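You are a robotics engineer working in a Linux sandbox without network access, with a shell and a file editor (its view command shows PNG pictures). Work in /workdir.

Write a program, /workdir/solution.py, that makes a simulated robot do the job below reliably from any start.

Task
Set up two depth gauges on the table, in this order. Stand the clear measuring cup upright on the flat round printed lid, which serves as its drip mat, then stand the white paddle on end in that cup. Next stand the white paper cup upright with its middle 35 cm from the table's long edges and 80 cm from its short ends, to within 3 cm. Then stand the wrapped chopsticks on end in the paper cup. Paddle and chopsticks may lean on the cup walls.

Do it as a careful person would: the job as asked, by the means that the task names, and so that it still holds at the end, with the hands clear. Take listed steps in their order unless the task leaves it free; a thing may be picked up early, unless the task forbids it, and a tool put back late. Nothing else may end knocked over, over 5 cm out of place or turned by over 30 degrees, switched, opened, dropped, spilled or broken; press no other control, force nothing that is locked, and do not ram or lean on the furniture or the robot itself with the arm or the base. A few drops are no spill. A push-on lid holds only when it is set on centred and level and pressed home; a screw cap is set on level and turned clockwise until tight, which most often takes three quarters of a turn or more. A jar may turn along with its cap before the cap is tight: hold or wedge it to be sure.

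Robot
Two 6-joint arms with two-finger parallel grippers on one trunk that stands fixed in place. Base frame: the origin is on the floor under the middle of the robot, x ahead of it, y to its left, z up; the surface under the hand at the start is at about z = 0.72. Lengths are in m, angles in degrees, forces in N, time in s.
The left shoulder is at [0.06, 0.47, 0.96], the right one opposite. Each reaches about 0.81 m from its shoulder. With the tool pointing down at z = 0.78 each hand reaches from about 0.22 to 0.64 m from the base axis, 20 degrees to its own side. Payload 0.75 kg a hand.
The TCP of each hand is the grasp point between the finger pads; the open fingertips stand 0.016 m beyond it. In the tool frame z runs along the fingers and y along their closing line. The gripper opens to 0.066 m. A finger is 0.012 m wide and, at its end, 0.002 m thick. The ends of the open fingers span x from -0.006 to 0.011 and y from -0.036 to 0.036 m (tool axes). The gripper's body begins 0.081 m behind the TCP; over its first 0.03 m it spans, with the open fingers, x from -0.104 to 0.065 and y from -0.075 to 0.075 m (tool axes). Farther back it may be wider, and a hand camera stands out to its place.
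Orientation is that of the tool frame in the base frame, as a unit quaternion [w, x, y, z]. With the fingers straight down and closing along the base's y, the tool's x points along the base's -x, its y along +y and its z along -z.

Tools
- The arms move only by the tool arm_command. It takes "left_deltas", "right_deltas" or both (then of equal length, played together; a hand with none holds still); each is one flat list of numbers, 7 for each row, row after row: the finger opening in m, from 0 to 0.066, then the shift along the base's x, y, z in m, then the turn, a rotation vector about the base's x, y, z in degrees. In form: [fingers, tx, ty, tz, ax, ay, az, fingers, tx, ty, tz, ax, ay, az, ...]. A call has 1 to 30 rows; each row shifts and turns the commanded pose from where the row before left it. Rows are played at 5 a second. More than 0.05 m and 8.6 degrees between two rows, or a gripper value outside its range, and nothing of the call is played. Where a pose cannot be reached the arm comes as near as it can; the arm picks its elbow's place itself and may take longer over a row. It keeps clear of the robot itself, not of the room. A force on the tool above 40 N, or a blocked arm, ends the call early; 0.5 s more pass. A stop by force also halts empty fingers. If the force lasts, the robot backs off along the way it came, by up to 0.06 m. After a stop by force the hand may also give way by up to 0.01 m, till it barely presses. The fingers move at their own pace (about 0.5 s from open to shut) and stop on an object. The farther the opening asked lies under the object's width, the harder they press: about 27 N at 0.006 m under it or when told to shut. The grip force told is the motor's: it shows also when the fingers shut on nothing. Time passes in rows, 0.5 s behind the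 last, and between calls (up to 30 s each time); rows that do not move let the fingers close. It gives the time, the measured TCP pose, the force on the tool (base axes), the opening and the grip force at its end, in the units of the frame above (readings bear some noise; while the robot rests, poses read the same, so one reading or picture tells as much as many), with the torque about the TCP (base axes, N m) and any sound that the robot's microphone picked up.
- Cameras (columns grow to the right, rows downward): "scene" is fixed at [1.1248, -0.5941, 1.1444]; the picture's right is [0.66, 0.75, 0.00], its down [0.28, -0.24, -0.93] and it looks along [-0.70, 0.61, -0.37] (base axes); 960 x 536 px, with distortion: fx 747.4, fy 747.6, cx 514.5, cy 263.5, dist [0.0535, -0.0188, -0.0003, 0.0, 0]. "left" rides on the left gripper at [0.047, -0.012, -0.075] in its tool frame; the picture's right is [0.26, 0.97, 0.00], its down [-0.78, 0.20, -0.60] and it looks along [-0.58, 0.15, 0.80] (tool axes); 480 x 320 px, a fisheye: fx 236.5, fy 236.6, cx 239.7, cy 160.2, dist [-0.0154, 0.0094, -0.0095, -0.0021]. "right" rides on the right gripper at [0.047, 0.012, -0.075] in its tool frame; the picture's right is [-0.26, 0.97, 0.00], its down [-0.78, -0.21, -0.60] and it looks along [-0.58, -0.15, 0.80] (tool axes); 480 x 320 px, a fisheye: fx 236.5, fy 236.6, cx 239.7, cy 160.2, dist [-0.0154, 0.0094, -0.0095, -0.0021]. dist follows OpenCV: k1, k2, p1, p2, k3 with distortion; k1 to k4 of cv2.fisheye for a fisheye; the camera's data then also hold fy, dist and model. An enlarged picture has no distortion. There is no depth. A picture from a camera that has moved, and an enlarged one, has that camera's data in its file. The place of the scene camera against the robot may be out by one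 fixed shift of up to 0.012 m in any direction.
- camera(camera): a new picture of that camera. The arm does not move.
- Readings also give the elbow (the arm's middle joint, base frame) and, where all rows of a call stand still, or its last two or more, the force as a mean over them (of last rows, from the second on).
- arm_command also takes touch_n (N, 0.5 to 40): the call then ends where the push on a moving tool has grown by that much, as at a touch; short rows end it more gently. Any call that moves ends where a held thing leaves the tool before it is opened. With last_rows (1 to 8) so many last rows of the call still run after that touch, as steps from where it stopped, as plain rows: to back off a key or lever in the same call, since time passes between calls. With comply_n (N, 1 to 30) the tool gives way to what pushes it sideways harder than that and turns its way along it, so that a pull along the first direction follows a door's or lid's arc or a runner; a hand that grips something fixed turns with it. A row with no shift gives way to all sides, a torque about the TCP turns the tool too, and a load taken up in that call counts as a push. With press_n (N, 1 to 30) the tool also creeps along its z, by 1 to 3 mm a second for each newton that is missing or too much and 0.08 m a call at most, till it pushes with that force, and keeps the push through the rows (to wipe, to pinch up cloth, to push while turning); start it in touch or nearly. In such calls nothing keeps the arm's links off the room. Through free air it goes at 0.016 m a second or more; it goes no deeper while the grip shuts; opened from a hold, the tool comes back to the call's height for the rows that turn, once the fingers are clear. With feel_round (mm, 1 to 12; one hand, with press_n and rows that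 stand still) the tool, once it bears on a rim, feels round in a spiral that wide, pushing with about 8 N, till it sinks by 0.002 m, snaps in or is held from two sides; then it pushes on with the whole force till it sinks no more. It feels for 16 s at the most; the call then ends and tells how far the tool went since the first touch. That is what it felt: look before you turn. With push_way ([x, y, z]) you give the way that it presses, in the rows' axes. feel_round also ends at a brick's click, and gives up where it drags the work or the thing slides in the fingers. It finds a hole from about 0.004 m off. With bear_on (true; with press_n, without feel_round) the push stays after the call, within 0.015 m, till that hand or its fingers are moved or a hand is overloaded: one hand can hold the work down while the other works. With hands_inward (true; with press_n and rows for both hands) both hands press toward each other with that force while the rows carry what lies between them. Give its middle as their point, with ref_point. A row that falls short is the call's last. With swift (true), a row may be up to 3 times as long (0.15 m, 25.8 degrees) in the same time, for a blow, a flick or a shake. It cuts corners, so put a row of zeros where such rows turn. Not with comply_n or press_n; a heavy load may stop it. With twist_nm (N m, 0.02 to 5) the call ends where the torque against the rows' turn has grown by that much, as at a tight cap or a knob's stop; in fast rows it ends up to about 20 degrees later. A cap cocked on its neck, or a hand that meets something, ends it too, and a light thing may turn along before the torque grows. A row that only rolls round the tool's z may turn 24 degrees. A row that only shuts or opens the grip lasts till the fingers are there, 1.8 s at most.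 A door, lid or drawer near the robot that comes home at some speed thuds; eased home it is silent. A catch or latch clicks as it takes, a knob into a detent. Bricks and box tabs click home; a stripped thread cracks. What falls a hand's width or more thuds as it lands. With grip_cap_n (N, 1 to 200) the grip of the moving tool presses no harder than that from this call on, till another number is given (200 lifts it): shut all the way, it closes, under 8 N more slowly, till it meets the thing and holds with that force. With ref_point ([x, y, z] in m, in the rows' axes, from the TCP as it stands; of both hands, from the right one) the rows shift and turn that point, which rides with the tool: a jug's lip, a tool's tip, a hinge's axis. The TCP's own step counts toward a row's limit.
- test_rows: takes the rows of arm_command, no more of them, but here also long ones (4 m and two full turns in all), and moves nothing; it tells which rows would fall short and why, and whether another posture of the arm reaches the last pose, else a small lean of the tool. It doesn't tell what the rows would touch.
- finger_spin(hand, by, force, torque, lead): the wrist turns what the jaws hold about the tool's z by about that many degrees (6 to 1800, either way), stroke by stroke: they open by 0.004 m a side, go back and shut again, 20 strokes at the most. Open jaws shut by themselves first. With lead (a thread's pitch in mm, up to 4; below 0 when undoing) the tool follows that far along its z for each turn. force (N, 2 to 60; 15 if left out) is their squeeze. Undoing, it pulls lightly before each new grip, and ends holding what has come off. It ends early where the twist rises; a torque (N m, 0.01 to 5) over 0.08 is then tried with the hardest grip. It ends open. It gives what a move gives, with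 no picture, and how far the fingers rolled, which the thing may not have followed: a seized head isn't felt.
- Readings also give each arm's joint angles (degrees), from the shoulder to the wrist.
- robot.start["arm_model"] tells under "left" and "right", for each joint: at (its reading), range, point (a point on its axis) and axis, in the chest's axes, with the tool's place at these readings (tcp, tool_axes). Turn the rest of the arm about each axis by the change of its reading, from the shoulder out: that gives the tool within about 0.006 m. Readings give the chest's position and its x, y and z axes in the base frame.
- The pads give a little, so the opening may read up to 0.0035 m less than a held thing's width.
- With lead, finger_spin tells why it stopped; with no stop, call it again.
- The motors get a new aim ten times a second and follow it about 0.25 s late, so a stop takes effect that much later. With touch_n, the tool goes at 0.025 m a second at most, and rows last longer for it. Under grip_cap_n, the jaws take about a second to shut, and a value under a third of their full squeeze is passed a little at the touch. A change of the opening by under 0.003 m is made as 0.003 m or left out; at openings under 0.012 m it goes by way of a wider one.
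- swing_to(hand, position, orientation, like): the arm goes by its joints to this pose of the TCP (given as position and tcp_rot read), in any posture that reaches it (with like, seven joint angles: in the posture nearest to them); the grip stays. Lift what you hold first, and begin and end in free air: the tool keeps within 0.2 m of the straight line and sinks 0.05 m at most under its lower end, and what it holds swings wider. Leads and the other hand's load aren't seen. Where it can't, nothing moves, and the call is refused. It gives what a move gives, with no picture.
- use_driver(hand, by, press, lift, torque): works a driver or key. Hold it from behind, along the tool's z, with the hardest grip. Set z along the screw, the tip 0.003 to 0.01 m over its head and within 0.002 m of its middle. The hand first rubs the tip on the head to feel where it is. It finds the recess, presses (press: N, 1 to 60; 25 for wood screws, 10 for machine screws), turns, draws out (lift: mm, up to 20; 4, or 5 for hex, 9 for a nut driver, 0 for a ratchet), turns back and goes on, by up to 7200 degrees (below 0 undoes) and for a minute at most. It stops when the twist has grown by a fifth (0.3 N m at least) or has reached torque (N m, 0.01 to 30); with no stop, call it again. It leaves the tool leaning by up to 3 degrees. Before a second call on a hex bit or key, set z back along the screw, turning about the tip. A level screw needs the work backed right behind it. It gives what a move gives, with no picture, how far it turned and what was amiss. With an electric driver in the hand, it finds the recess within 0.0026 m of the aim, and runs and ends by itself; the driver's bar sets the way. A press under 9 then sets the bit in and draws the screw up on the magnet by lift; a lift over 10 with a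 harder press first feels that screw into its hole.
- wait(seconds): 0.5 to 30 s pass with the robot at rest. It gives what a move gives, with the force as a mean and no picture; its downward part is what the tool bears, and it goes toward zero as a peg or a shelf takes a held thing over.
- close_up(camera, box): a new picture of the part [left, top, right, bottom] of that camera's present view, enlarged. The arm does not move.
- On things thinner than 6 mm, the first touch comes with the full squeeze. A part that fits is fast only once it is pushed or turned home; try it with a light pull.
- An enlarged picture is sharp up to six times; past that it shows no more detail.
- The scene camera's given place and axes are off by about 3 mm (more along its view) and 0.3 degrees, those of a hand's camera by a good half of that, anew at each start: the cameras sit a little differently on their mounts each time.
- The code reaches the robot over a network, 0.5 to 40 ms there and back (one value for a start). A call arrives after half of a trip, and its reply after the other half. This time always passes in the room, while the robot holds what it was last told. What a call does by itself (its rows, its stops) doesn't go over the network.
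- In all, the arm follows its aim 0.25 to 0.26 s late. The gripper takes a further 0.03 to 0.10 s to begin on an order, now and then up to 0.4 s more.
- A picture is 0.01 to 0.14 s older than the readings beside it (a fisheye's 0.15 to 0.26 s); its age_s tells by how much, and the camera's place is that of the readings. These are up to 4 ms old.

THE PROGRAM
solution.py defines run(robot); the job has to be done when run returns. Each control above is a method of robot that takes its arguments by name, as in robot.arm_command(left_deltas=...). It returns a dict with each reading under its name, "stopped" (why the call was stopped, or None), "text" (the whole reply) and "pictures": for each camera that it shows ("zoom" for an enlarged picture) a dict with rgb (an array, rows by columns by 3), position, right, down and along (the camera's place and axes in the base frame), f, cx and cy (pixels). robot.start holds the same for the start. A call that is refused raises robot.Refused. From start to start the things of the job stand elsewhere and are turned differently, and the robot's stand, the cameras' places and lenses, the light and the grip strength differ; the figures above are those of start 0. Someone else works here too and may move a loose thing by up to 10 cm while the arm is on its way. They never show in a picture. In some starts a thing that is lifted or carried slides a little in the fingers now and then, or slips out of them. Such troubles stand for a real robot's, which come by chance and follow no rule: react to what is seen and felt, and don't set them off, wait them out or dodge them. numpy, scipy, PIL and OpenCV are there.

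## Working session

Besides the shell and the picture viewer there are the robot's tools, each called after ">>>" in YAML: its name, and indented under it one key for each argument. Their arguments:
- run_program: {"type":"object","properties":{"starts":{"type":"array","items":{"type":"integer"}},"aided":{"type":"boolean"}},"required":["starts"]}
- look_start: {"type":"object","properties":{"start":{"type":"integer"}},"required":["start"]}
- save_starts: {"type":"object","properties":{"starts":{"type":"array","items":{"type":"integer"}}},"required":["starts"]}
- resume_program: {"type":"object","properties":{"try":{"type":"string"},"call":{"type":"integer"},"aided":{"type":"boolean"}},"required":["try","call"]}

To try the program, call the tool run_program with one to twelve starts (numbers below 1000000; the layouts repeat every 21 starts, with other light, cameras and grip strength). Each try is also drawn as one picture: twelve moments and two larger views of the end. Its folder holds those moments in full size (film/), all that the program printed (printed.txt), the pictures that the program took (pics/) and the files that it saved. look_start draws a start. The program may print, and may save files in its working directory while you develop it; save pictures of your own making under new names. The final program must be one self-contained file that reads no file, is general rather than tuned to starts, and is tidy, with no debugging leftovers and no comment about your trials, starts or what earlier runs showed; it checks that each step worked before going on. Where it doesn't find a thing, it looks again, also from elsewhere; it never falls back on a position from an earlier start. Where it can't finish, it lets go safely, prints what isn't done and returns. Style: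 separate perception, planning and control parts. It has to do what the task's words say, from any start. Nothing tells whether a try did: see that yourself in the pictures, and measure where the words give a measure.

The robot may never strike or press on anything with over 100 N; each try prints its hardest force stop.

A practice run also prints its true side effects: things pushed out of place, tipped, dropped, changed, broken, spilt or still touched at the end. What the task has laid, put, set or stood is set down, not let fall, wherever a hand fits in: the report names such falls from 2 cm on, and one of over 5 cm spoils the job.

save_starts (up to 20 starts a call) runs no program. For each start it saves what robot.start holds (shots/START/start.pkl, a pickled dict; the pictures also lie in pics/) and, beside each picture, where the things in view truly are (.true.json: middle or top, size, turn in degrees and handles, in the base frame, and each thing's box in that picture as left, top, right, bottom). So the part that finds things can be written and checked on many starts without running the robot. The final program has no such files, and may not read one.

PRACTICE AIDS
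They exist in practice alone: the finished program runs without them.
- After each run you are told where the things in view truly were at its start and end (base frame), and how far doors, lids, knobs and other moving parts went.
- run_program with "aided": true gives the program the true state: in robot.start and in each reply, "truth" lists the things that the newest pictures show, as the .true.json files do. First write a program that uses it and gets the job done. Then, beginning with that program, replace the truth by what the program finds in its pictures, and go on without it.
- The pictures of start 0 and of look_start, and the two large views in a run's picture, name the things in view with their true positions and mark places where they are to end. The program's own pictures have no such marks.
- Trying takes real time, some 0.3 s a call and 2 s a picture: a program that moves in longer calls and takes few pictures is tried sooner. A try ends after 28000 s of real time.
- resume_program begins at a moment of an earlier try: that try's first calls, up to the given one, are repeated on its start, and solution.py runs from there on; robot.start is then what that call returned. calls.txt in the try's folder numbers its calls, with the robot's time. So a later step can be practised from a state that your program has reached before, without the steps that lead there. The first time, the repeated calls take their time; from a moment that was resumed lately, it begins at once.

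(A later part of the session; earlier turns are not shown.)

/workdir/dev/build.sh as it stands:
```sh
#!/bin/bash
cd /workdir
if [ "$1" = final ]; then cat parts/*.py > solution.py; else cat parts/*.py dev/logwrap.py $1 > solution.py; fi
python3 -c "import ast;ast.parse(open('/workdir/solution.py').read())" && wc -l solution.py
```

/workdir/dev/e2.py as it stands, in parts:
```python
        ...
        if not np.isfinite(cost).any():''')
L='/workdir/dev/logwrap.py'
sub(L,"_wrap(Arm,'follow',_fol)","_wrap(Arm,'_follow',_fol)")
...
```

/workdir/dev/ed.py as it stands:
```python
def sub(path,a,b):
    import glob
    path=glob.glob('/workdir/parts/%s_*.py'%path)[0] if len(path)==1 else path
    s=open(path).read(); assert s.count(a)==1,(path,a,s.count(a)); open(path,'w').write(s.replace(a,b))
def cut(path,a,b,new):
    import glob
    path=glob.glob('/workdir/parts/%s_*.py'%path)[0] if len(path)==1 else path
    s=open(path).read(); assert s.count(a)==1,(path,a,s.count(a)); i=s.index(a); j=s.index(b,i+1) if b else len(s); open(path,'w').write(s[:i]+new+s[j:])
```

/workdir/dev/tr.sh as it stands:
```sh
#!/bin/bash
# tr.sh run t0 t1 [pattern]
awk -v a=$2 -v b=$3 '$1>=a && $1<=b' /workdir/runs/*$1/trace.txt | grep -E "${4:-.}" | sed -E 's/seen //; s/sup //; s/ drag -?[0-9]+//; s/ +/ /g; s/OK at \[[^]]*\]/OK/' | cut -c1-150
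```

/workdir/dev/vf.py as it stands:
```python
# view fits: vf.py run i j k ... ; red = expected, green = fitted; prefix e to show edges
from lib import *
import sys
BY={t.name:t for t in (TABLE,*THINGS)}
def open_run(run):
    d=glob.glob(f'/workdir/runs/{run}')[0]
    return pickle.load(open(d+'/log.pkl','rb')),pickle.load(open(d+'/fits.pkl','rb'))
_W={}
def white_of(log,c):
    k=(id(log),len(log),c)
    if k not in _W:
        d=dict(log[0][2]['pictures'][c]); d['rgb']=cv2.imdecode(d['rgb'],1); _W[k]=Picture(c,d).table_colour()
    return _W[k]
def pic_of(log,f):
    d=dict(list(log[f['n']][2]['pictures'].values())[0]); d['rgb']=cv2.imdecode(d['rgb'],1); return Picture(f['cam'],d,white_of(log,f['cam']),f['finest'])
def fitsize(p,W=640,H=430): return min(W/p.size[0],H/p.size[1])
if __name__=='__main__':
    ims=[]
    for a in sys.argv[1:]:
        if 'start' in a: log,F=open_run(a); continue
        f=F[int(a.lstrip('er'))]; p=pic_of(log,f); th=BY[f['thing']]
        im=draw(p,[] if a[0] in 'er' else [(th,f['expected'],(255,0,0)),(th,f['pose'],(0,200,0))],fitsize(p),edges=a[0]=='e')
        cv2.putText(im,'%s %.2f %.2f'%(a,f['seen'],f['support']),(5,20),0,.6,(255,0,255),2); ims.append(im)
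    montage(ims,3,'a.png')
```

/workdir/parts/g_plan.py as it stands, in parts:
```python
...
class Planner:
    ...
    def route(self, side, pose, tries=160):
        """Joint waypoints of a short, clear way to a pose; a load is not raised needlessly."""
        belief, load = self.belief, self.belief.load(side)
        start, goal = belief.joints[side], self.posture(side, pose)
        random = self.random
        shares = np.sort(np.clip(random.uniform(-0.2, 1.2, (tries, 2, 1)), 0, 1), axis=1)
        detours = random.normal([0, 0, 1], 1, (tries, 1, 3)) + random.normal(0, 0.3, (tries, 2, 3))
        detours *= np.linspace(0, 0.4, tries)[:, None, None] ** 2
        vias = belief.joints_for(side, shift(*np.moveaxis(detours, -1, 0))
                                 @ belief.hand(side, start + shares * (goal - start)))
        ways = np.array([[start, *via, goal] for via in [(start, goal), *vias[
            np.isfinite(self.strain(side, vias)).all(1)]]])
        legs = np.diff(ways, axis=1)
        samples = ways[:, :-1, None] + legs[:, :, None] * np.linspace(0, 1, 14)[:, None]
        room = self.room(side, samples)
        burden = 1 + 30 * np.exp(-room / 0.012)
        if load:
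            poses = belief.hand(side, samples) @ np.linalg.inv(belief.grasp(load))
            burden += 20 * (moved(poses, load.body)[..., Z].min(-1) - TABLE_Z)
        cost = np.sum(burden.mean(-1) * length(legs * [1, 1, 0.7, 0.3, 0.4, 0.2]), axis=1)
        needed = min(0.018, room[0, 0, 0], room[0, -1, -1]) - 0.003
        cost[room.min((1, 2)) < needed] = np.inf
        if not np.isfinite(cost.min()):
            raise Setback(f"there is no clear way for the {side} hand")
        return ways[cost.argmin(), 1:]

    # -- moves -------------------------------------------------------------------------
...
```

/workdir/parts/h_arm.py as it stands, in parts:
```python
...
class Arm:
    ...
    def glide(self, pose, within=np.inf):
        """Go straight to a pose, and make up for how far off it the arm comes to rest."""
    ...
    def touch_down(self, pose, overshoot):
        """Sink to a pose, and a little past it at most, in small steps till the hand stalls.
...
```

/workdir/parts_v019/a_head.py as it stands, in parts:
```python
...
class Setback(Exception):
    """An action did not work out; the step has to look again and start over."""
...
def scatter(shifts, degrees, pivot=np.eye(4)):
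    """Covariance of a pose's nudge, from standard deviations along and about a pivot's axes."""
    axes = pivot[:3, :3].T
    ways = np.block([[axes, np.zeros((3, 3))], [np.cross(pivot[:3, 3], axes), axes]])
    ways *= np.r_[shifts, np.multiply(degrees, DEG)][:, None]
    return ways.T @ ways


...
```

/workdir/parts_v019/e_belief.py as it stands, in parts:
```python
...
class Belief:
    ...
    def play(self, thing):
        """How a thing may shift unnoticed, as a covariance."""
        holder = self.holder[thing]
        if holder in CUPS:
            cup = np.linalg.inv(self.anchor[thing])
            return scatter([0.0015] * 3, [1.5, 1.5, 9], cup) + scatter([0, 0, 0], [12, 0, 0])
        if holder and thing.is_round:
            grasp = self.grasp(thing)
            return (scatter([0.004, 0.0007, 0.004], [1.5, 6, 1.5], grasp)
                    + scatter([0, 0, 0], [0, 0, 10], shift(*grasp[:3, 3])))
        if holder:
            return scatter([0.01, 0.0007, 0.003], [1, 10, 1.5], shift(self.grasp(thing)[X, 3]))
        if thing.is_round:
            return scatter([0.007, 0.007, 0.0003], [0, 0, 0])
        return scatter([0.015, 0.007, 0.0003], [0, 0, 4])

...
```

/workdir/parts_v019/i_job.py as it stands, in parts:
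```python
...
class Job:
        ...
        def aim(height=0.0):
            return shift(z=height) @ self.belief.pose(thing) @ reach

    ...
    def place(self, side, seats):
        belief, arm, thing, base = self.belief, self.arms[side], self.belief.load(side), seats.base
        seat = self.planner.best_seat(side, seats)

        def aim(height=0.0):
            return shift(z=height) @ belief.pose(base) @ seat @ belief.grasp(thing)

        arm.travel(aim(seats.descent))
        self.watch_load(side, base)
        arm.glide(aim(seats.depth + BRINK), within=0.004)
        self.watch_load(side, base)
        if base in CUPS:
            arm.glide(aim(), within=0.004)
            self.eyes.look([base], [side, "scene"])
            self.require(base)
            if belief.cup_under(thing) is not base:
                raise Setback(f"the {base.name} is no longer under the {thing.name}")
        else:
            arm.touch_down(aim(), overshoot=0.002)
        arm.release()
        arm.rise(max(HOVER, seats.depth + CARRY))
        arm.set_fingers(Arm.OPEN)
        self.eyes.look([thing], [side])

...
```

```bash
cd /workdir && cat > /tmp/e6.py <<'EOF'
import sys; sys.path.insert(0,'/workdir/dev')
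from ed import *
sub('e','''            return scatter([0.0015] * 3, [1.5, 1.5, 9], cup) + scatter([0, 0, 0], [12, 0, 0])''',
'''            return scatter([0.0015] * 3, [1.5, 1.5, 9], cup) + scatter([0.005, 0, 0], [12, 4, 0])''')
sub('i','''            arm.glide(aim(), within=0.004)
''','''            arm.touch_down(aim(0.002), overshoot=0)
''')
sub('g','''        if not np.isfinite(cost.min()):
            raise Setback(f"there is no clear way for the {side} hand")
        return ways[cost.argmin(), 1:]
''','''        if np.isfinite(cost.min()):
            return ways[cost.argmin(), 1:]
        if tries > 500:
            raise Setback(f"there is no clear way for the {side} hand")
        return self.route(side, pose, 2 * tries)
''')
EOF
python3 /tmp/e6.py && dev/build.sh
```

```text
1778 solution.py
```

>>> run_program:
  starts: [312,313,314,315,316,317,318,319,320,321]
  aided: true

```text
start 312: the program ran to its end; ended at 277 s after 186 calls; force stops 0; side effects: none; picture: runs/034_start312/film.png
truly, at the start (base frame, m): measuring cup middle [0.683, -0.497, 0.765], turned -125.0 degrees; moulded cup lid middle [0.683, -0.296, 0.722], turned 36.0 degrees; mixing paddle middle [0.677, 0.211, 0.724], turned 93.0 degrees; beaker top [0.683, -0.497, 0.724], turned -125.0 degrees; paper cup middle [0.333, -0.372, 0.773], turned -117.0 degrees; first drawing table top [0.5, 0.0, 0.72], turned -180.0 degrees; wrapped chopsticks middle [0.425, 0.118, 0.722], turned 164.0 degrees; line cup top [0.333, -0.372, 0.724], turned -117.0 degrees
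truly, at the end (base frame, m): measuring cup middle [0.69, -0.3, 0.77], turned -123.0 degrees; moulded cup lid middle [0.684, -0.296, 0.722], turned 36.0 degrees; mixing paddle middle [0.659, -0.28, 0.824], turned -33.0 degrees; beaker top [0.69, -0.3, 0.729], turned -123.0 degrees; paper cup middle [0.499, 0.004, 0.773], turned -178.0 degrees; first drawing table top [0.5, 0.0, 0.72], turned -180.0 degrees; wrapped chopsticks middle [0.505, -0.026, 0.813], turned -78.0 degrees; line cup top [0.499, 0.004, 0.724], turned -178.0 degrees

start 313: the program ran to its end; ended at 284 s after 191 calls; force stops 0; side effects: none; picture: runs/034_start313/film.png
truly, at the start (base frame, m): measuring cup middle [0.763, -0.395, 0.765], turned -108.0 degrees; moulded cup lid middle [0.496, -0.409, 0.722], turned 80.0 degrees; mixing paddle middle [0.566, 0.132, 0.724], turned 150.0 degrees; beaker top [0.763, -0.395, 0.724], turned -108.0 degrees; paper cup middle [0.334, -0.356, 0.773], turned 127.0 degrees; first drawing table top [0.5, 0.0, 0.72], turned -180.0 degrees; wrapped chopsticks middle [0.274, 0.15, 0.722], turned -52.0 degrees; line cup top [0.334, -0.356, 0.724], turned 127.0 degrees
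truly, at the end (base frame, m): measuring cup middle [0.493, -0.408, 0.77], turned 13.0 degrees; moulded cup lid middle [0.496, -0.408, 0.722], turned 79.0 degrees; mixing paddle middle [0.512, -0.439, 0.825], turned 120.0 degrees; beaker top [0.493, -0.408, 0.729], turned 13.0 degrees; paper cup middle [0.5, 0.006, 0.773], turned -113.0 degrees; first drawing table top [0.5, 0.0, 0.72], turned -180.0 degrees; wrapped chopsticks middle [0.497, -0.024, 0.813], turned -95.0 degrees; line cup top [0.5, 0.006, 0.724], turned -113.0 degrees

start 314: the program ran to its end; ended at 352 s after 231 calls; force stops 1, the hardest at 40 N; side effects: none; picture: runs/034_start314/film.png
truly, at the start (base frame, m): measuring cup middle [0.747, -0.36, 0.765], turned 179.0 degrees; moulded cup lid middle [0.669, -0.242, 0.722], turned -174.0 degrees; mixing paddle middle [0.622, 0.313, 0.724], turned 17.0 degrees; beaker top [0.747, -0.36, 0.724], turned 179.0 degrees; paper cup middle [0.403, -0.297, 0.773], turned 59.0 degrees; first drawing table top [0.45, 0.0, 0.72], turned -180.0 degrees; wrapped chopsticks middle [0.399, 0.347, 0.722], turned -75.0 degrees; line cup top [0.403, -0.297, 0.724], turned 59.0 degrees; soup spoon middle [0.555, -0.572, 0.726], turned 180.0 degrees
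truly, at the end (base frame, m): measuring cup middle [0.669, -0.242, 0.77], turned -163.0 degrees; moulded cup lid middle [0.67, -0.242, 0.722], turned -174.0 degrees; mixing paddle middle [0.658, -0.277, 0.824], turned 72.0 degrees; beaker top [0.669, -0.242, 0.729], turned -163.0 degrees; paper cup middle [0.445, 0.003, 0.773], turned 19.0 degrees; first drawing table top [0.45, 0.0, 0.72], turned -180.0 degrees; wrapped chopsticks middle [0.448, 0.034, 0.813], turned -100.0 degrees; line cup top [0.445, 0.003, 0.724], turned 19.0 degrees; soup spoon middle [0.555, -0.572, 0.726], turned 180.0 degrees
97 Setback: the paddle slipped out of the fingers.
284 Setback: the chopsticks slipped out of the fingers.

start 315: the program ran to its end; ended at 273 s after 180 calls; force stops 0; side effects: none; picture: runs/034_start315/film.png
truly, at the start (base frame, m): measuring cup middle [0.588, -0.372, 0.765], turned 52.0 degrees; moulded cup lid middle [0.499, -0.19, 0.722], turned -179.0 degrees; mixing paddle middle [0.605, 0.312, 0.724], turned -125.0 degrees; beaker top [0.588, -0.372, 0.724], turned 52.0 degrees; paper cup middle [0.27, -0.278, 0.773], turned 115.0 degrees; first drawing table top [0.5, -0.05, 0.72], turned 180.0 degrees; wrapped chopsticks middle [0.293, 0.104, 0.722], turned 164.0 degrees; line cup top [0.27, -0.278, 0.724], turned 115.0 degrees; soup spoon middle [0.487, -0.55, 0.726], turned 180.0 degrees
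truly, at the end (base frame, m): measuring cup middle [0.501, -0.191, 0.77], turned 75.0 degrees; moulded cup lid middle [0.5, -0.191, 0.722], turned -179.0 degrees; mixing paddle middle [0.53, -0.214, 0.825], turned 140.0 degrees; beaker top [0.501, -0.191, 0.729], turned 75.0 degrees; paper cup middle [0.497, -0.05, 0.773], turned -122.0 degrees; first drawing table top [0.5, -0.05, 0.72], turned 180.0 degrees; wrapped chopsticks middle [0.467, -0.045, 0.813], turned -8.0 degrees; line cup top [0.497, -0.05, 0.724], turned -122.0 degrees; soup spoon middle [0.487, -0.55, 0.726], turned 180.0 degrees

start 316: the program ran to its end; ended at 250 s after 166 calls; force stops 0; side effects: none; picture: runs/034_start316/film.png
truly, at the start (base frame, m): measuring cup middle [0.761, -0.482, 0.765], turned 34.0 degrees; moulded cup lid middle [0.624, -0.145, 0.722], turned -155.0 degrees; mixing paddle middle [0.602, 0.266, 0.724], turned 34.0 degrees; beaker top [0.761, -0.482, 0.724], turned 34.0 degrees; paper cup middle [0.514, -0.272, 0.773], turned -1.0 degrees; first drawing table top [0.5, -0.1, 0.72], turned 180.0 degrees; wrapped chopsticks middle [0.338, 0.261, 0.722], turned -136.0 degrees; line cup top [0.514, -0.272, 0.724], turned -1.0 degrees
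truly, at the end (base frame, m): measuring cup middle [0.623, -0.14, 0.77], turned 79.0 degrees; moulded cup lid middle [0.624, -0.145, 0.722], turned -155.0 degrees; mixing paddle middle [0.603, -0.109, 0.825], turned -58.0 degrees; beaker top [0.623, -0.14, 0.729], turned 79.0 degrees; paper cup middle [0.497, -0.102, 0.773], turned 35.0 degrees; first drawing table top [0.5, -0.1, 0.72], turned 180.0 degrees; wrapped chopsticks middle [0.491, -0.071, 0.813], turned -88.0 degrees; line cup top [0.497, -0.102, 0.724], turned 35.0 degrees
34 Setback: lost sight of the measuring cup.

start 317: the program ran to its end; ended at 281 s after 190 calls; force stops 0; side effects: none; picture: runs/034_start317/film.png
truly, at the start (base frame, m): measuring cup middle [0.678, -0.451, 0.765], turned 57.0 degrees; moulded cup lid middle [0.471, -0.278, 0.722], turned -172.0 degrees; mixing paddle middle [0.678, 0.221, 0.724], turned -72.0 degrees; beaker top [0.678, -0.451, 0.724], turned 57.0 degrees; paper cup middle [0.331, -0.278, 0.773], turned -70.0 degrees; first drawing table top [0.45, -0.1, 0.72], turned 180.0 degrees; wrapped chopsticks middle [0.311, 0.286, 0.722], turned -64.0 degrees; line cup top [0.331, -0.278, 0.724], turned -70.0 degrees
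truly, at the end (base frame, m): measuring cup middle [0.471, -0.275, 0.77], turned 99.0 degrees; moulded cup lid middle [0.47, -0.278, 0.722], turned -172.0 degrees; mixing paddle middle [0.496, -0.301, 0.825], turned 134.0 degrees; beaker top [0.471, -0.275, 0.729], turned 99.0 degrees; paper cup middle [0.452, -0.099, 0.773], turned -24.0 degrees; first drawing table top [0.45, -0.1, 0.72], turned 180.0 degrees; wrapped chopsticks middle [0.45, -0.068, 0.813], turned 93.0 degrees; line cup top [0.452, -0.099, 0.724], turned -24.0 degrees

start 318: the program ran to its end; ended at 267 s after 177 calls; force stops 0; side effects: none; picture: runs/034_start318/film.png
truly, at the start (base frame, m): measuring cup middle [0.59, -0.469, 0.765], turned -179.0 degrees; moulded cup lid middle [0.663, -0.19, 0.722], turned 163.0 degrees; mixing paddle middle [0.546, 0.153, 0.724], turned -64.0 degrees; beaker top [0.59, -0.469, 0.724], turned -179.0 degrees; paper cup middle [0.265, -0.357, 0.773], turned 92.0 degrees; first drawing table top [0.5, -0.05, 0.72], turned -180.0 degrees; wrapped chopsticks middle [0.411, 0.116, 0.722], turned 89.0 degrees; line cup top [0.265, -0.357, 0.724], turned 92.0 degrees; soup spoon middle [0.555, -0.55, 0.726], turned 180.0 degrees
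truly, at the end (base frame, m): measuring cup middle [0.662, -0.188, 0.77], turned -123.0 degrees; moulded cup lid middle [0.662, -0.191, 0.722], turned 163.0 degrees; mixing paddle middle [0.647, -0.222, 0.824], turned 67.0 degrees; beaker top [0.662, -0.188, 0.729], turned -123.0 degrees; paper cup middle [0.495, -0.06, 0.773], turned -132.0 degrees; first drawing table top [0.5, -0.05, 0.72], turned -180.0 degrees; wrapped chopsticks middle [0.492, -0.03, 0.813], turned 94.0 degrees; line cup top [0.495, -0.06, 0.724], turned -132.0 degrees; soup spoon middle [0.555, -0.55, 0.726], turned 180.0 degrees
198 Setback: the paper cup slipped out of the fingers.

start 319: the program ran to its end; ended at 243 s after 161 calls; force stops 0; side effects: none; picture: runs/034_start319/film.png
truly, at the start (base frame, m): measuring cup middle [0.522, -0.457, 0.765], turned -25.0 degrees; moulded cup lid middle [0.532, -0.187, 0.722], turned 44.0 degrees; mixing paddle middle [0.487, 0.085, 0.724], turned -120.0 degrees; beaker top [0.522, -0.457, 0.724], turned -25.0 degrees; paper cup middle [0.336, -0.307, 0.773], turned 99.0 degrees; first drawing table top [0.5, -0.05, 0.72], turned 180.0 degrees; wrapped chopsticks middle [0.284, 0.222, 0.722], turned 10.0 degrees; line cup top [0.336, -0.307, 0.724], turned 99.0 degrees; soup spoon middle [0.505, -0.55, 0.726], turned 180.0 degrees
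truly, at the end (base frame, m): measuring cup middle [0.524, -0.187, 0.77], turned 50.0 degrees; moulded cup lid middle [0.531, -0.187, 0.722], turned 44.0 degrees; mixing paddle middle [0.494, -0.165, 0.824], turned -36.0 degrees; beaker top [0.524, -0.187, 0.729], turned 50.0 degrees; paper cup middle [0.497, -0.054, 0.773], turned 157.0 degrees; first drawing table top [0.5, -0.05, 0.72], turned 180.0 degrees; wrapped chopsticks middle [0.496, -0.023, 0.813], turned 94.0 degrees; line cup top [0.497, -0.054, 0.724], turned 157.0 degrees; soup spoon middle [0.505, -0.55, 0.726], turned 180.0 degrees
32 Setback: lost sight of the measuring cup.

start 320: the program ran to its end; ended at 329 s after 209 calls; force stops 0; side effects: none; picture: runs/034_start320/film.png
truly, at the start (base frame, m): measuring cup middle [0.475, -0.308, 0.765], turned 118.0 degrees; moulded cup lid middle [0.429, -0.149, 0.722], turned -172.0 degrees; mixing paddle middle [0.583, 0.153, 0.724], turned 159.0 degrees; beaker top [0.475, -0.308, 0.724], turned 118.0 degrees; paper cup middle [0.293, -0.37, 0.773], turned 90.0 degrees; first drawing table top [0.55, -0.05, 0.72], turned -180.0 degrees; wrapped chopsticks middle [0.336, 0.146, 0.722], turned 118.0 degrees; line cup top [0.293, -0.37, 0.724], turned 90.0 degrees; soup spoon middle [0.512, -0.55, 0.726], turned 180.0 degrees
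truly, at the end (base frame, m): measuring cup middle [0.429, -0.146, 0.77], turned 142.0 degrees; moulded cup lid middle [0.429, -0.149, 0.722], turned -172.0 degrees; mixing paddle middle [0.402, -0.122, 0.825], turned -42.0 degrees; beaker top [0.429, -0.146, 0.729], turned 142.0 degrees; paper cup middle [0.546, -0.053, 0.773], turned 7.0 degrees; first drawing table top [0.55, -0.05, 0.72], turned -180.0 degrees; wrapped chopsticks middle [0.54, -0.023, 0.813], turned -76.0 degrees; line cup top [0.546, -0.053, 0.724], turned 7.0 degrees; soup spoon middle [0.512, -0.55, 0.726], turned 180.0 degrees
140 Setback: the paddle slipped out of the fingers.

start 321: the program ran to its end; ended at 274 s after 181 calls; force stops 0; side effects: none; picture: runs/034_start321/film.png
truly, at the start (base frame, m): measuring cup middle [0.442, -0.348, 0.765], turned -21.0 degrees; moulded cup lid middle [0.536, -0.175, 0.722], turned -115.0 degrees; mixing paddle middle [0.577, 0.274, 0.724], turned -132.0 degrees; beaker top [0.442, -0.348, 0.724], turned -21.0 degrees; paper cup middle [0.259, -0.239, 0.773], turned 89.0 degrees; first drawing table top [0.5, -0.05, 0.72], turned 180.0 degrees; wrapped chopsticks middle [0.319, 0.211, 0.722], turned -61.0 degrees; line cup top [0.259, -0.239, 0.724], turned 89.0 degrees; soup spoon middle [0.464, -0.55, 0.726], turned 180.0 degrees
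truly, at the end (base frame, m): measuring cup middle [0.541, -0.176, 0.77], turned -41.0 degrees; moulded cup lid middle [0.536, -0.174, 0.722], turned -115.0 degrees; mixing paddle middle [0.574, -0.192, 0.824], turned 155.0 degrees; beaker top [0.541, -0.176, 0.729], turned -41.0 degrees; paper cup middle [0.502, -0.046, 0.773], turned -6.0 degrees; first drawing table top [0.5, -0.05, 0.72], turned 180.0 degrees; wrapped chopsticks middle [0.506, -0.016, 0.813], turned 84.0 degrees; line cup top [0.502, -0.046, 0.724], turned -6.0 degrees; soup spoon middle [0.464, -0.55, 0.726], turned 180.0 degrees
```

```bash
cd /workdir; dev/tr.sh 034_start318 185 215 | cut -c1-220 | head -70; grep '!!!' runs/034_start314/trace.txt | cut -c1-300; cd dev; python3 health.py 034 | tail -30
```

```text
 187.6 #126 move r to [0.280 -0.322 0.819] q [35 8 132 -2 49 57] off [0.8 -1.0 -0.4] 0.3deg F [2 0 7] w 0.0279
 188.9 #127 fingers r 0 -> 0.0021 21.9
 191.0 #128 move r to [0.281 -0.323 0.854] q [35 2 130 -1 57 55] off [-0.3 1.0 1.0] 0.6deg F [-1 1 -11] w 0.0019
 191.0 #129 fit127 rw table 0.16 0.94 sur 0 tint 0.00 [0 -0 1 0 -0 -0] OK err [-1.1 -4.1 0.0] tilt 0.0/None sd [3 4]
 191.0 #129 fit128 rw lid 0.11 0.85 sur 0 tint 0.00 [4 0 -0 -0 -0 -0]
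 191.0 #129 fit129 rw measur 0.25 0.86 sur 1 tint 0.88 [-3 -7 -0 -0 -0 -0]
 191.0 #129 fit130 rw paper 0.62 0.92 sur 6 tint 0.00 [-1 2 -2 0 -0 0] OK err [2.5 -9.1 0.5] tilt 0.3/0
 191.0 #130 fit131 sw paper 0.94 0.97 sur 3 tint 1.00 [-4 2 1 0 1 -1] OK err [2.6 -6.8 1.5] tilt 0.5/1
 191.0 #130 PLACE
 198.2 #131 !!! stopped in row 23 (right hand): the held thing left the tool; the commanded pose is now the measured one None
 198.2 #131 PRINT Setback: the paper cup slipped out of the fingers.
 198.2 #131 FREE_HANDS
 199.5 #132 fingers r 0.028 -> 0.0279 0.0
 201.9 #133 move r to [0.463 -0.078 0.901] q [42 49 44 4 87 -76] off [0.7 0.8 -6.4] 0.5deg F [-1 0 -9] w 0.0279
 207.0 #134 move r to [0.320 -0.550 1.100] q [-15 -13 93 2 104 -13] off [3.2 2.7 17.6] 1.4deg F [12 -3 6] w 0.0659
 207.0 #134 LOCATE
 207.0 #135 fit132 sw paper 1.00 0.92 sur 0 tint 0.00 [-5 0 0 -0 -0 0] OK err [0.0 -4.7 -0.5] tilt 0.0/0
 207.0 #135 fit133 sw lid 0.70 0.94 sur 0 tint 0.42 [0 -1 0 -0 0 -0] OK err [-0.2 -5.3 1.1] tilt 0.0/0
 207.0 #135 fit134 sw measur 1.00 0.77 sur 0 tint 1.00 [-0 -1 -0 0 0 -0] OK err [-0.6 -5.1 0.8] tilt 0.0/0
 207.0 #135 fit135 sw paddle 0.36 0.82 sur 0 tint 1.00 [3 1 1 -0 0 -1] INCUP at [0.645 -0.226 0.826] yaw 64 elev -58.3 err [-1.6 -4.5 1.5] tilt 121.7/
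 207.0 #135 fit136 sw chopst 0.22 0.75 sur 0 tint 0.33 [-2 1 -0 0 -0 1]
 207.0 #136 fit137 sz chopst 0.22 0.90 sur 0 tint 0.33 [2 1 -0 -0 -0 -0]
 207.0 #137 fit138 lw table 0.61 0.99 sur 0 tint 0.00 [1 1 -0 0 -0 -0] OK err [-0.9 -3.8 0.0] tilt 0.0/None sd [3 3]
 207.0 #138 fit139 lz chopst 1.00 0.97 sur 1 tint 1.00 [-0 2 3 0 0 -0] OK yaw 89 elev 0.0 err [1.1 -5.5 0.1] tilt 0.0/0
 207.0 #138 TODO ['chopsticks']
 207.0 #138 PLAN left chopsticks -> paper cup hold [0.080 -0.000 0.017] z [-0.01 -0.34 -0.94] skew [-0 0 -0] cost 2.4 0.0s
 207.0 #138 PICK
 213.7 #139 move l to [0.414 0.191 0.797] q [-31 30 106 -26 39 85] off [-0.7 4.2 -9.1] 1.0deg F [3 -2 5] w 0.0659
 213.7 #140 fit140 lw table 0.25 0.51 sur 0 tint 0.00 [0 0 -0 0 0 0]
 213.7 #140 fit141 lw paper 1.00 0.93 sur 8 tint 1.00 [5 -1 3 0 -0 0] OK err [-0.5 -4.2 -0.5] tilt 0.0/0
 213.7 #140 fit142 lw lid 0.41 0.66 sur 2 tint 0.00 [-3 -6 -1 -0 0 -0] OK err [-0.4 -5.2 0.9] tilt 0.0/0
 213.7 #140 fit143 lw measur 0.62 0.81 sur 1 tint 1.00 [-2 7 0 0 -0 0] OK err [-0.9 -4.9 0.8] tilt 0.0/0
 213.7 #140 fit144 lw chopst 0.99 0.94 sur 1 tint 0.92 [-1 -0 -1 -0 -0 -0] OK yaw 89 elev 0.0 err [0.7 -5.6 -0.1] tilt 0.0/0
 213.7 #141 fit145 sw chopst 0.22 0.87 sur 0 tint 0.33 [-2 0 -0 0 -0 1]
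 213.7 #142 fit146 sz chopst 0.22 0.85 sur 0 tint 0.33 [2 1 -0 -0 -0 0]
  48.4 #33 !!! stopped in row 2 (right hand): the force on the tool passed its limit at 40 N (the readings are from after the stop); the commanded pose is now the measured one None
  97.1 #68 !!! stopped in row 5 (left hand): the held thing left the tool; the commanded pose is now the measured one None
 283.6 #188 !!! stopped in row 8 (left hand): the held thing left the tool; the commanded pose is now the measured one None
034_start312 171.2 fit109 sw chopst err[-13.5 4.4 0.4]
034_start313 
034_start314 
034_start315 
034_start316 43.4 fit16 sw paper err[17.7 -10.2 -0.3]; 43.4 fit17 sw lid err[16.2 -9.5 0.1]; 43.4 fit20 sw paddle err[17.2 -12.9 0.1]; 43.4 fit21 sw chopst err[18.5 -8.9 0.2]; 43.4 fit24 sz measur err[18.0 -12.8 0.9]; 62.5 fit32 rw measur err[10.5 -9.9 -0.8]; 34 MOVE uring cup [-87  29   0] tilt 0
034_start317 
034_start318 
034_start319 32 MOVE uring cup [  3  99   1] tilt 1
034_start320 
034_start321 
```

```bash
cd /workdir; cat dev/build.sh; wc -l parts/*.py
```

```text
#!/bin/bash
cd /workdir
if [ "$1" = final ]; then cat parts/*.py > solution.py; else cat parts/*.py dev/logwrap.py $1 > solution.py; fi
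python3 -c "import ast;ast.parse(open('/workdir/solution.py').read())" && wc -l solution.py
  114 parts/a_head.py
  118 parts/b_things.py
   65 parts/c_kin.py
  253 parts/d_picture.py
  211 parts/e_belief.py
  155 parts/f_eyes.py
  371 parts/g_plan.py
  156 parts/h_arm.py
  253 parts/i_job.py
 1696 total
```

```bash
cd /workdir; dev/tr.sh 034_start314 30 60 | cut -c1-220 | head -60
```

```text
 32.1 #19 move r to [0.719 -0.405 0.865] q [8 51 54 -9 46 24] off [-4.1 -0.4 -16.2] 1.9deg F [-26 -5 2] w 0.0660
 32.1 #20 fit11 rw table 0.50 0.67 sur 0 tint 0.00 [0 0 -0 0 0 0]
 32.1 #20 fit12 rw measur 0.66 0.73 sur 4 tint 1.00 [-19 3 0 -0 -1 0] OK err [-9.3 -6.0 2.7] tilt 0.0/0
 32.1 #21 fit13 sw measur 0.98 0.87 sur 1 tint 1.00 [2 0 1 0 -0 0] OK err [-9.8 -6.5 3.0] tilt 0.0/0
 35.1 #22 move r to [0.729 -0.403 0.840] q [8 58 43 -8 49 23] off [-2.0 0.1 -0.8] 0.5deg F [-32 -5 1] w 0.0660
 35.1 #23 fit14 rw table 0.45 0.62 sur 0 tint 0.00 [-0 2 0 0 -0 0]
 35.1 #23 fit15 rw measur 0.63 0.85 sur 3 tint 1.00 [-2 1 -1 -0 -1 -0] OK err [-9.0 -6.5 3.1] tilt 0.0/0
 35.1 #24 fit16 sw measur 0.99 0.88 sur 1 tint 1.00 [1 0 1 0 -0 0] OK err [-9.3 -6.9 3.4] tilt 0.0/0
 38.2 #25 move r to [0.730 -0.404 0.805] q [8 61 43 -8 45 24] off [0.9 -0.0 1.4] 0.9deg F [-33 -5 3] w 0.0281
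 39.5 #26 move r to [0.730 -0.404 0.805] q [8 62 42 -8 46 23] off [-1.2 1.6 -1.5] 0.5deg F [-33 -4 3] w 0.0281
 40.9 #27 move r to [0.730 -0.404 0.805] q [8 62 42 -8 47 24] off [-0.3 -0.6 -1.1] 0.4deg F [-33 -4 3] w 0.0281
 42.4 #28 fingers r 0 -> 0.004 27.8
 44.6 #29 move r to [0.730 -0.404 0.839] q [8 61 39 -8 52 23] off [-0.5 -0.8 -12.5] 0.9deg F [3 0 -8] w 0.0040
 46.1 #30 move r to [0.730 -0.404 0.839] q [8 60 39 -7 52 22] off [2.0 1.4 1.4] 0.6deg F [36 5 -5] w 0.0040
 46.1 #31 fit17 rw table 0.43 0.72 sur 0 tint 0.00 [1 2 1 0 -0 0]
 46.1 #31 fit18 rw measur 0.66 0.78 sur 7 tint 1.00 [-6 -3 4 -3 5 1] OK err [-8.9 -6.9 2.4] tilt 5.9/7
 46.1 #32 fit19 sw measur 0.75 0.77 sur 1 tint 0.75 [-1 -1 -1 -2 -0 -5] OK err [-8.5 -6.2 2.6] tilt 6.6/7
 46.1 #32 PLACE
 48.4 #33 !!! stopped in row 2 (right hand): the force on the tool passed its limit at 40 N (the readings are from after the stop); the commanded pose
 48.4 #33 move r to [0.666 -0.282 0.842] q [8 59 40 -8 52 23] off [64.1 -120.1 4.0] 13.6deg F [-32 -4 -1] w 0.0040
 51.1 #34 move r to [0.667 -0.281 0.842] q [21 50 59 -16 45 27] off [-0.1 -2.1 -4.0] 0.3deg F [6 2 5] w 0.0040
 51.1 #35 fit20 rw table 0.45 0.59 sur 3 tint 0.00 [4 4 3 1 0 -0]
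 51.1 #35 fit21 rw measur 0.66 0.88 sur 0 tint 1.00 [0 0 0 -0 -0 -0] OK err [-6.9 -4.0 2.0] tilt 0.4/0
 51.1 #35 fit22 rw lid 0.07 0.90 sur 0 tint 0.17 [0 0 0 0 -0 -0]
 51.1 #36 fit23 rz lid 0.29 0.91 sur 0 tint 0.38 [2 -1 0 -0 -0 0]
 51.1 #37 fit24 sw measur 0.82 0.73 sur 1 tint 1.00 [-1 3 -2 1 -0 -6] OK err [-6.1 -5.8 1.9] tilt 0.4/0
 51.1 #37 fit25 sw lid 0.79 0.95 sur 0 tint 0.00 [-2 -1 -0 -0 -0 -0] OK err [-1.4 -0.8 -0.4] tilt 0.0/0
 54.4 #38 move r to [0.668 -0.280 0.827] q [21 51 59 -14 43 24] off [-0.7 -0.5 -1.5] 0.4deg F [-2 1 4] w 0.0040
 54.4 #39 fit26 rw table 0.40 0.56 sur 2 tint 0.00 [5 2 2 0 -0 -1]
 54.4 #39 fit27 rw measur 0.65 0.89 sur 0 tint 1.00 [-1 1 0 1 1 -0] OK err [-6.0 -5.1 1.3] tilt 0.6/1
 54.4 #39 fit28 rw lid 0.11 1.00 sur 0 tint 0.21 [4 1 1 0 -0 0]
 54.4 #40 fit29 rz lid 0.50 0.91 sur 0 tint 0.58 [4 1 0 -0 0 0] OK err [-3.0 -3.2 0.2] tilt 0.0/0
 54.4 #41 fit30 sw measur 0.80 0.78 sur 0 tint 1.00 [1 0 -1 -0 -1 -4] OK err [-5.6 -4.8 0.9] tilt 0.2/1
 54.4 #41 fit31 sw lid 0.72 0.93 sur 0 tint 0.00 [-2 -0 -0 0 -0 -0] OK err [-3.2 -3.4 0.4] tilt 0.0/0
 57.8 #42 move r to [0.669 -0.283 0.815] q [20 51 60 -11 40 17] off [-0.2 -0.9 -0.3] 0.1deg F [6 4 4] w 0.0040
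 59.1 #43 move r to [0.669 -0.283 0.811] q [20 52 60 -11 41 17] off [0.9 -0.7 0.3] 0.4deg F [-24 -9 3] w 0.0040
```

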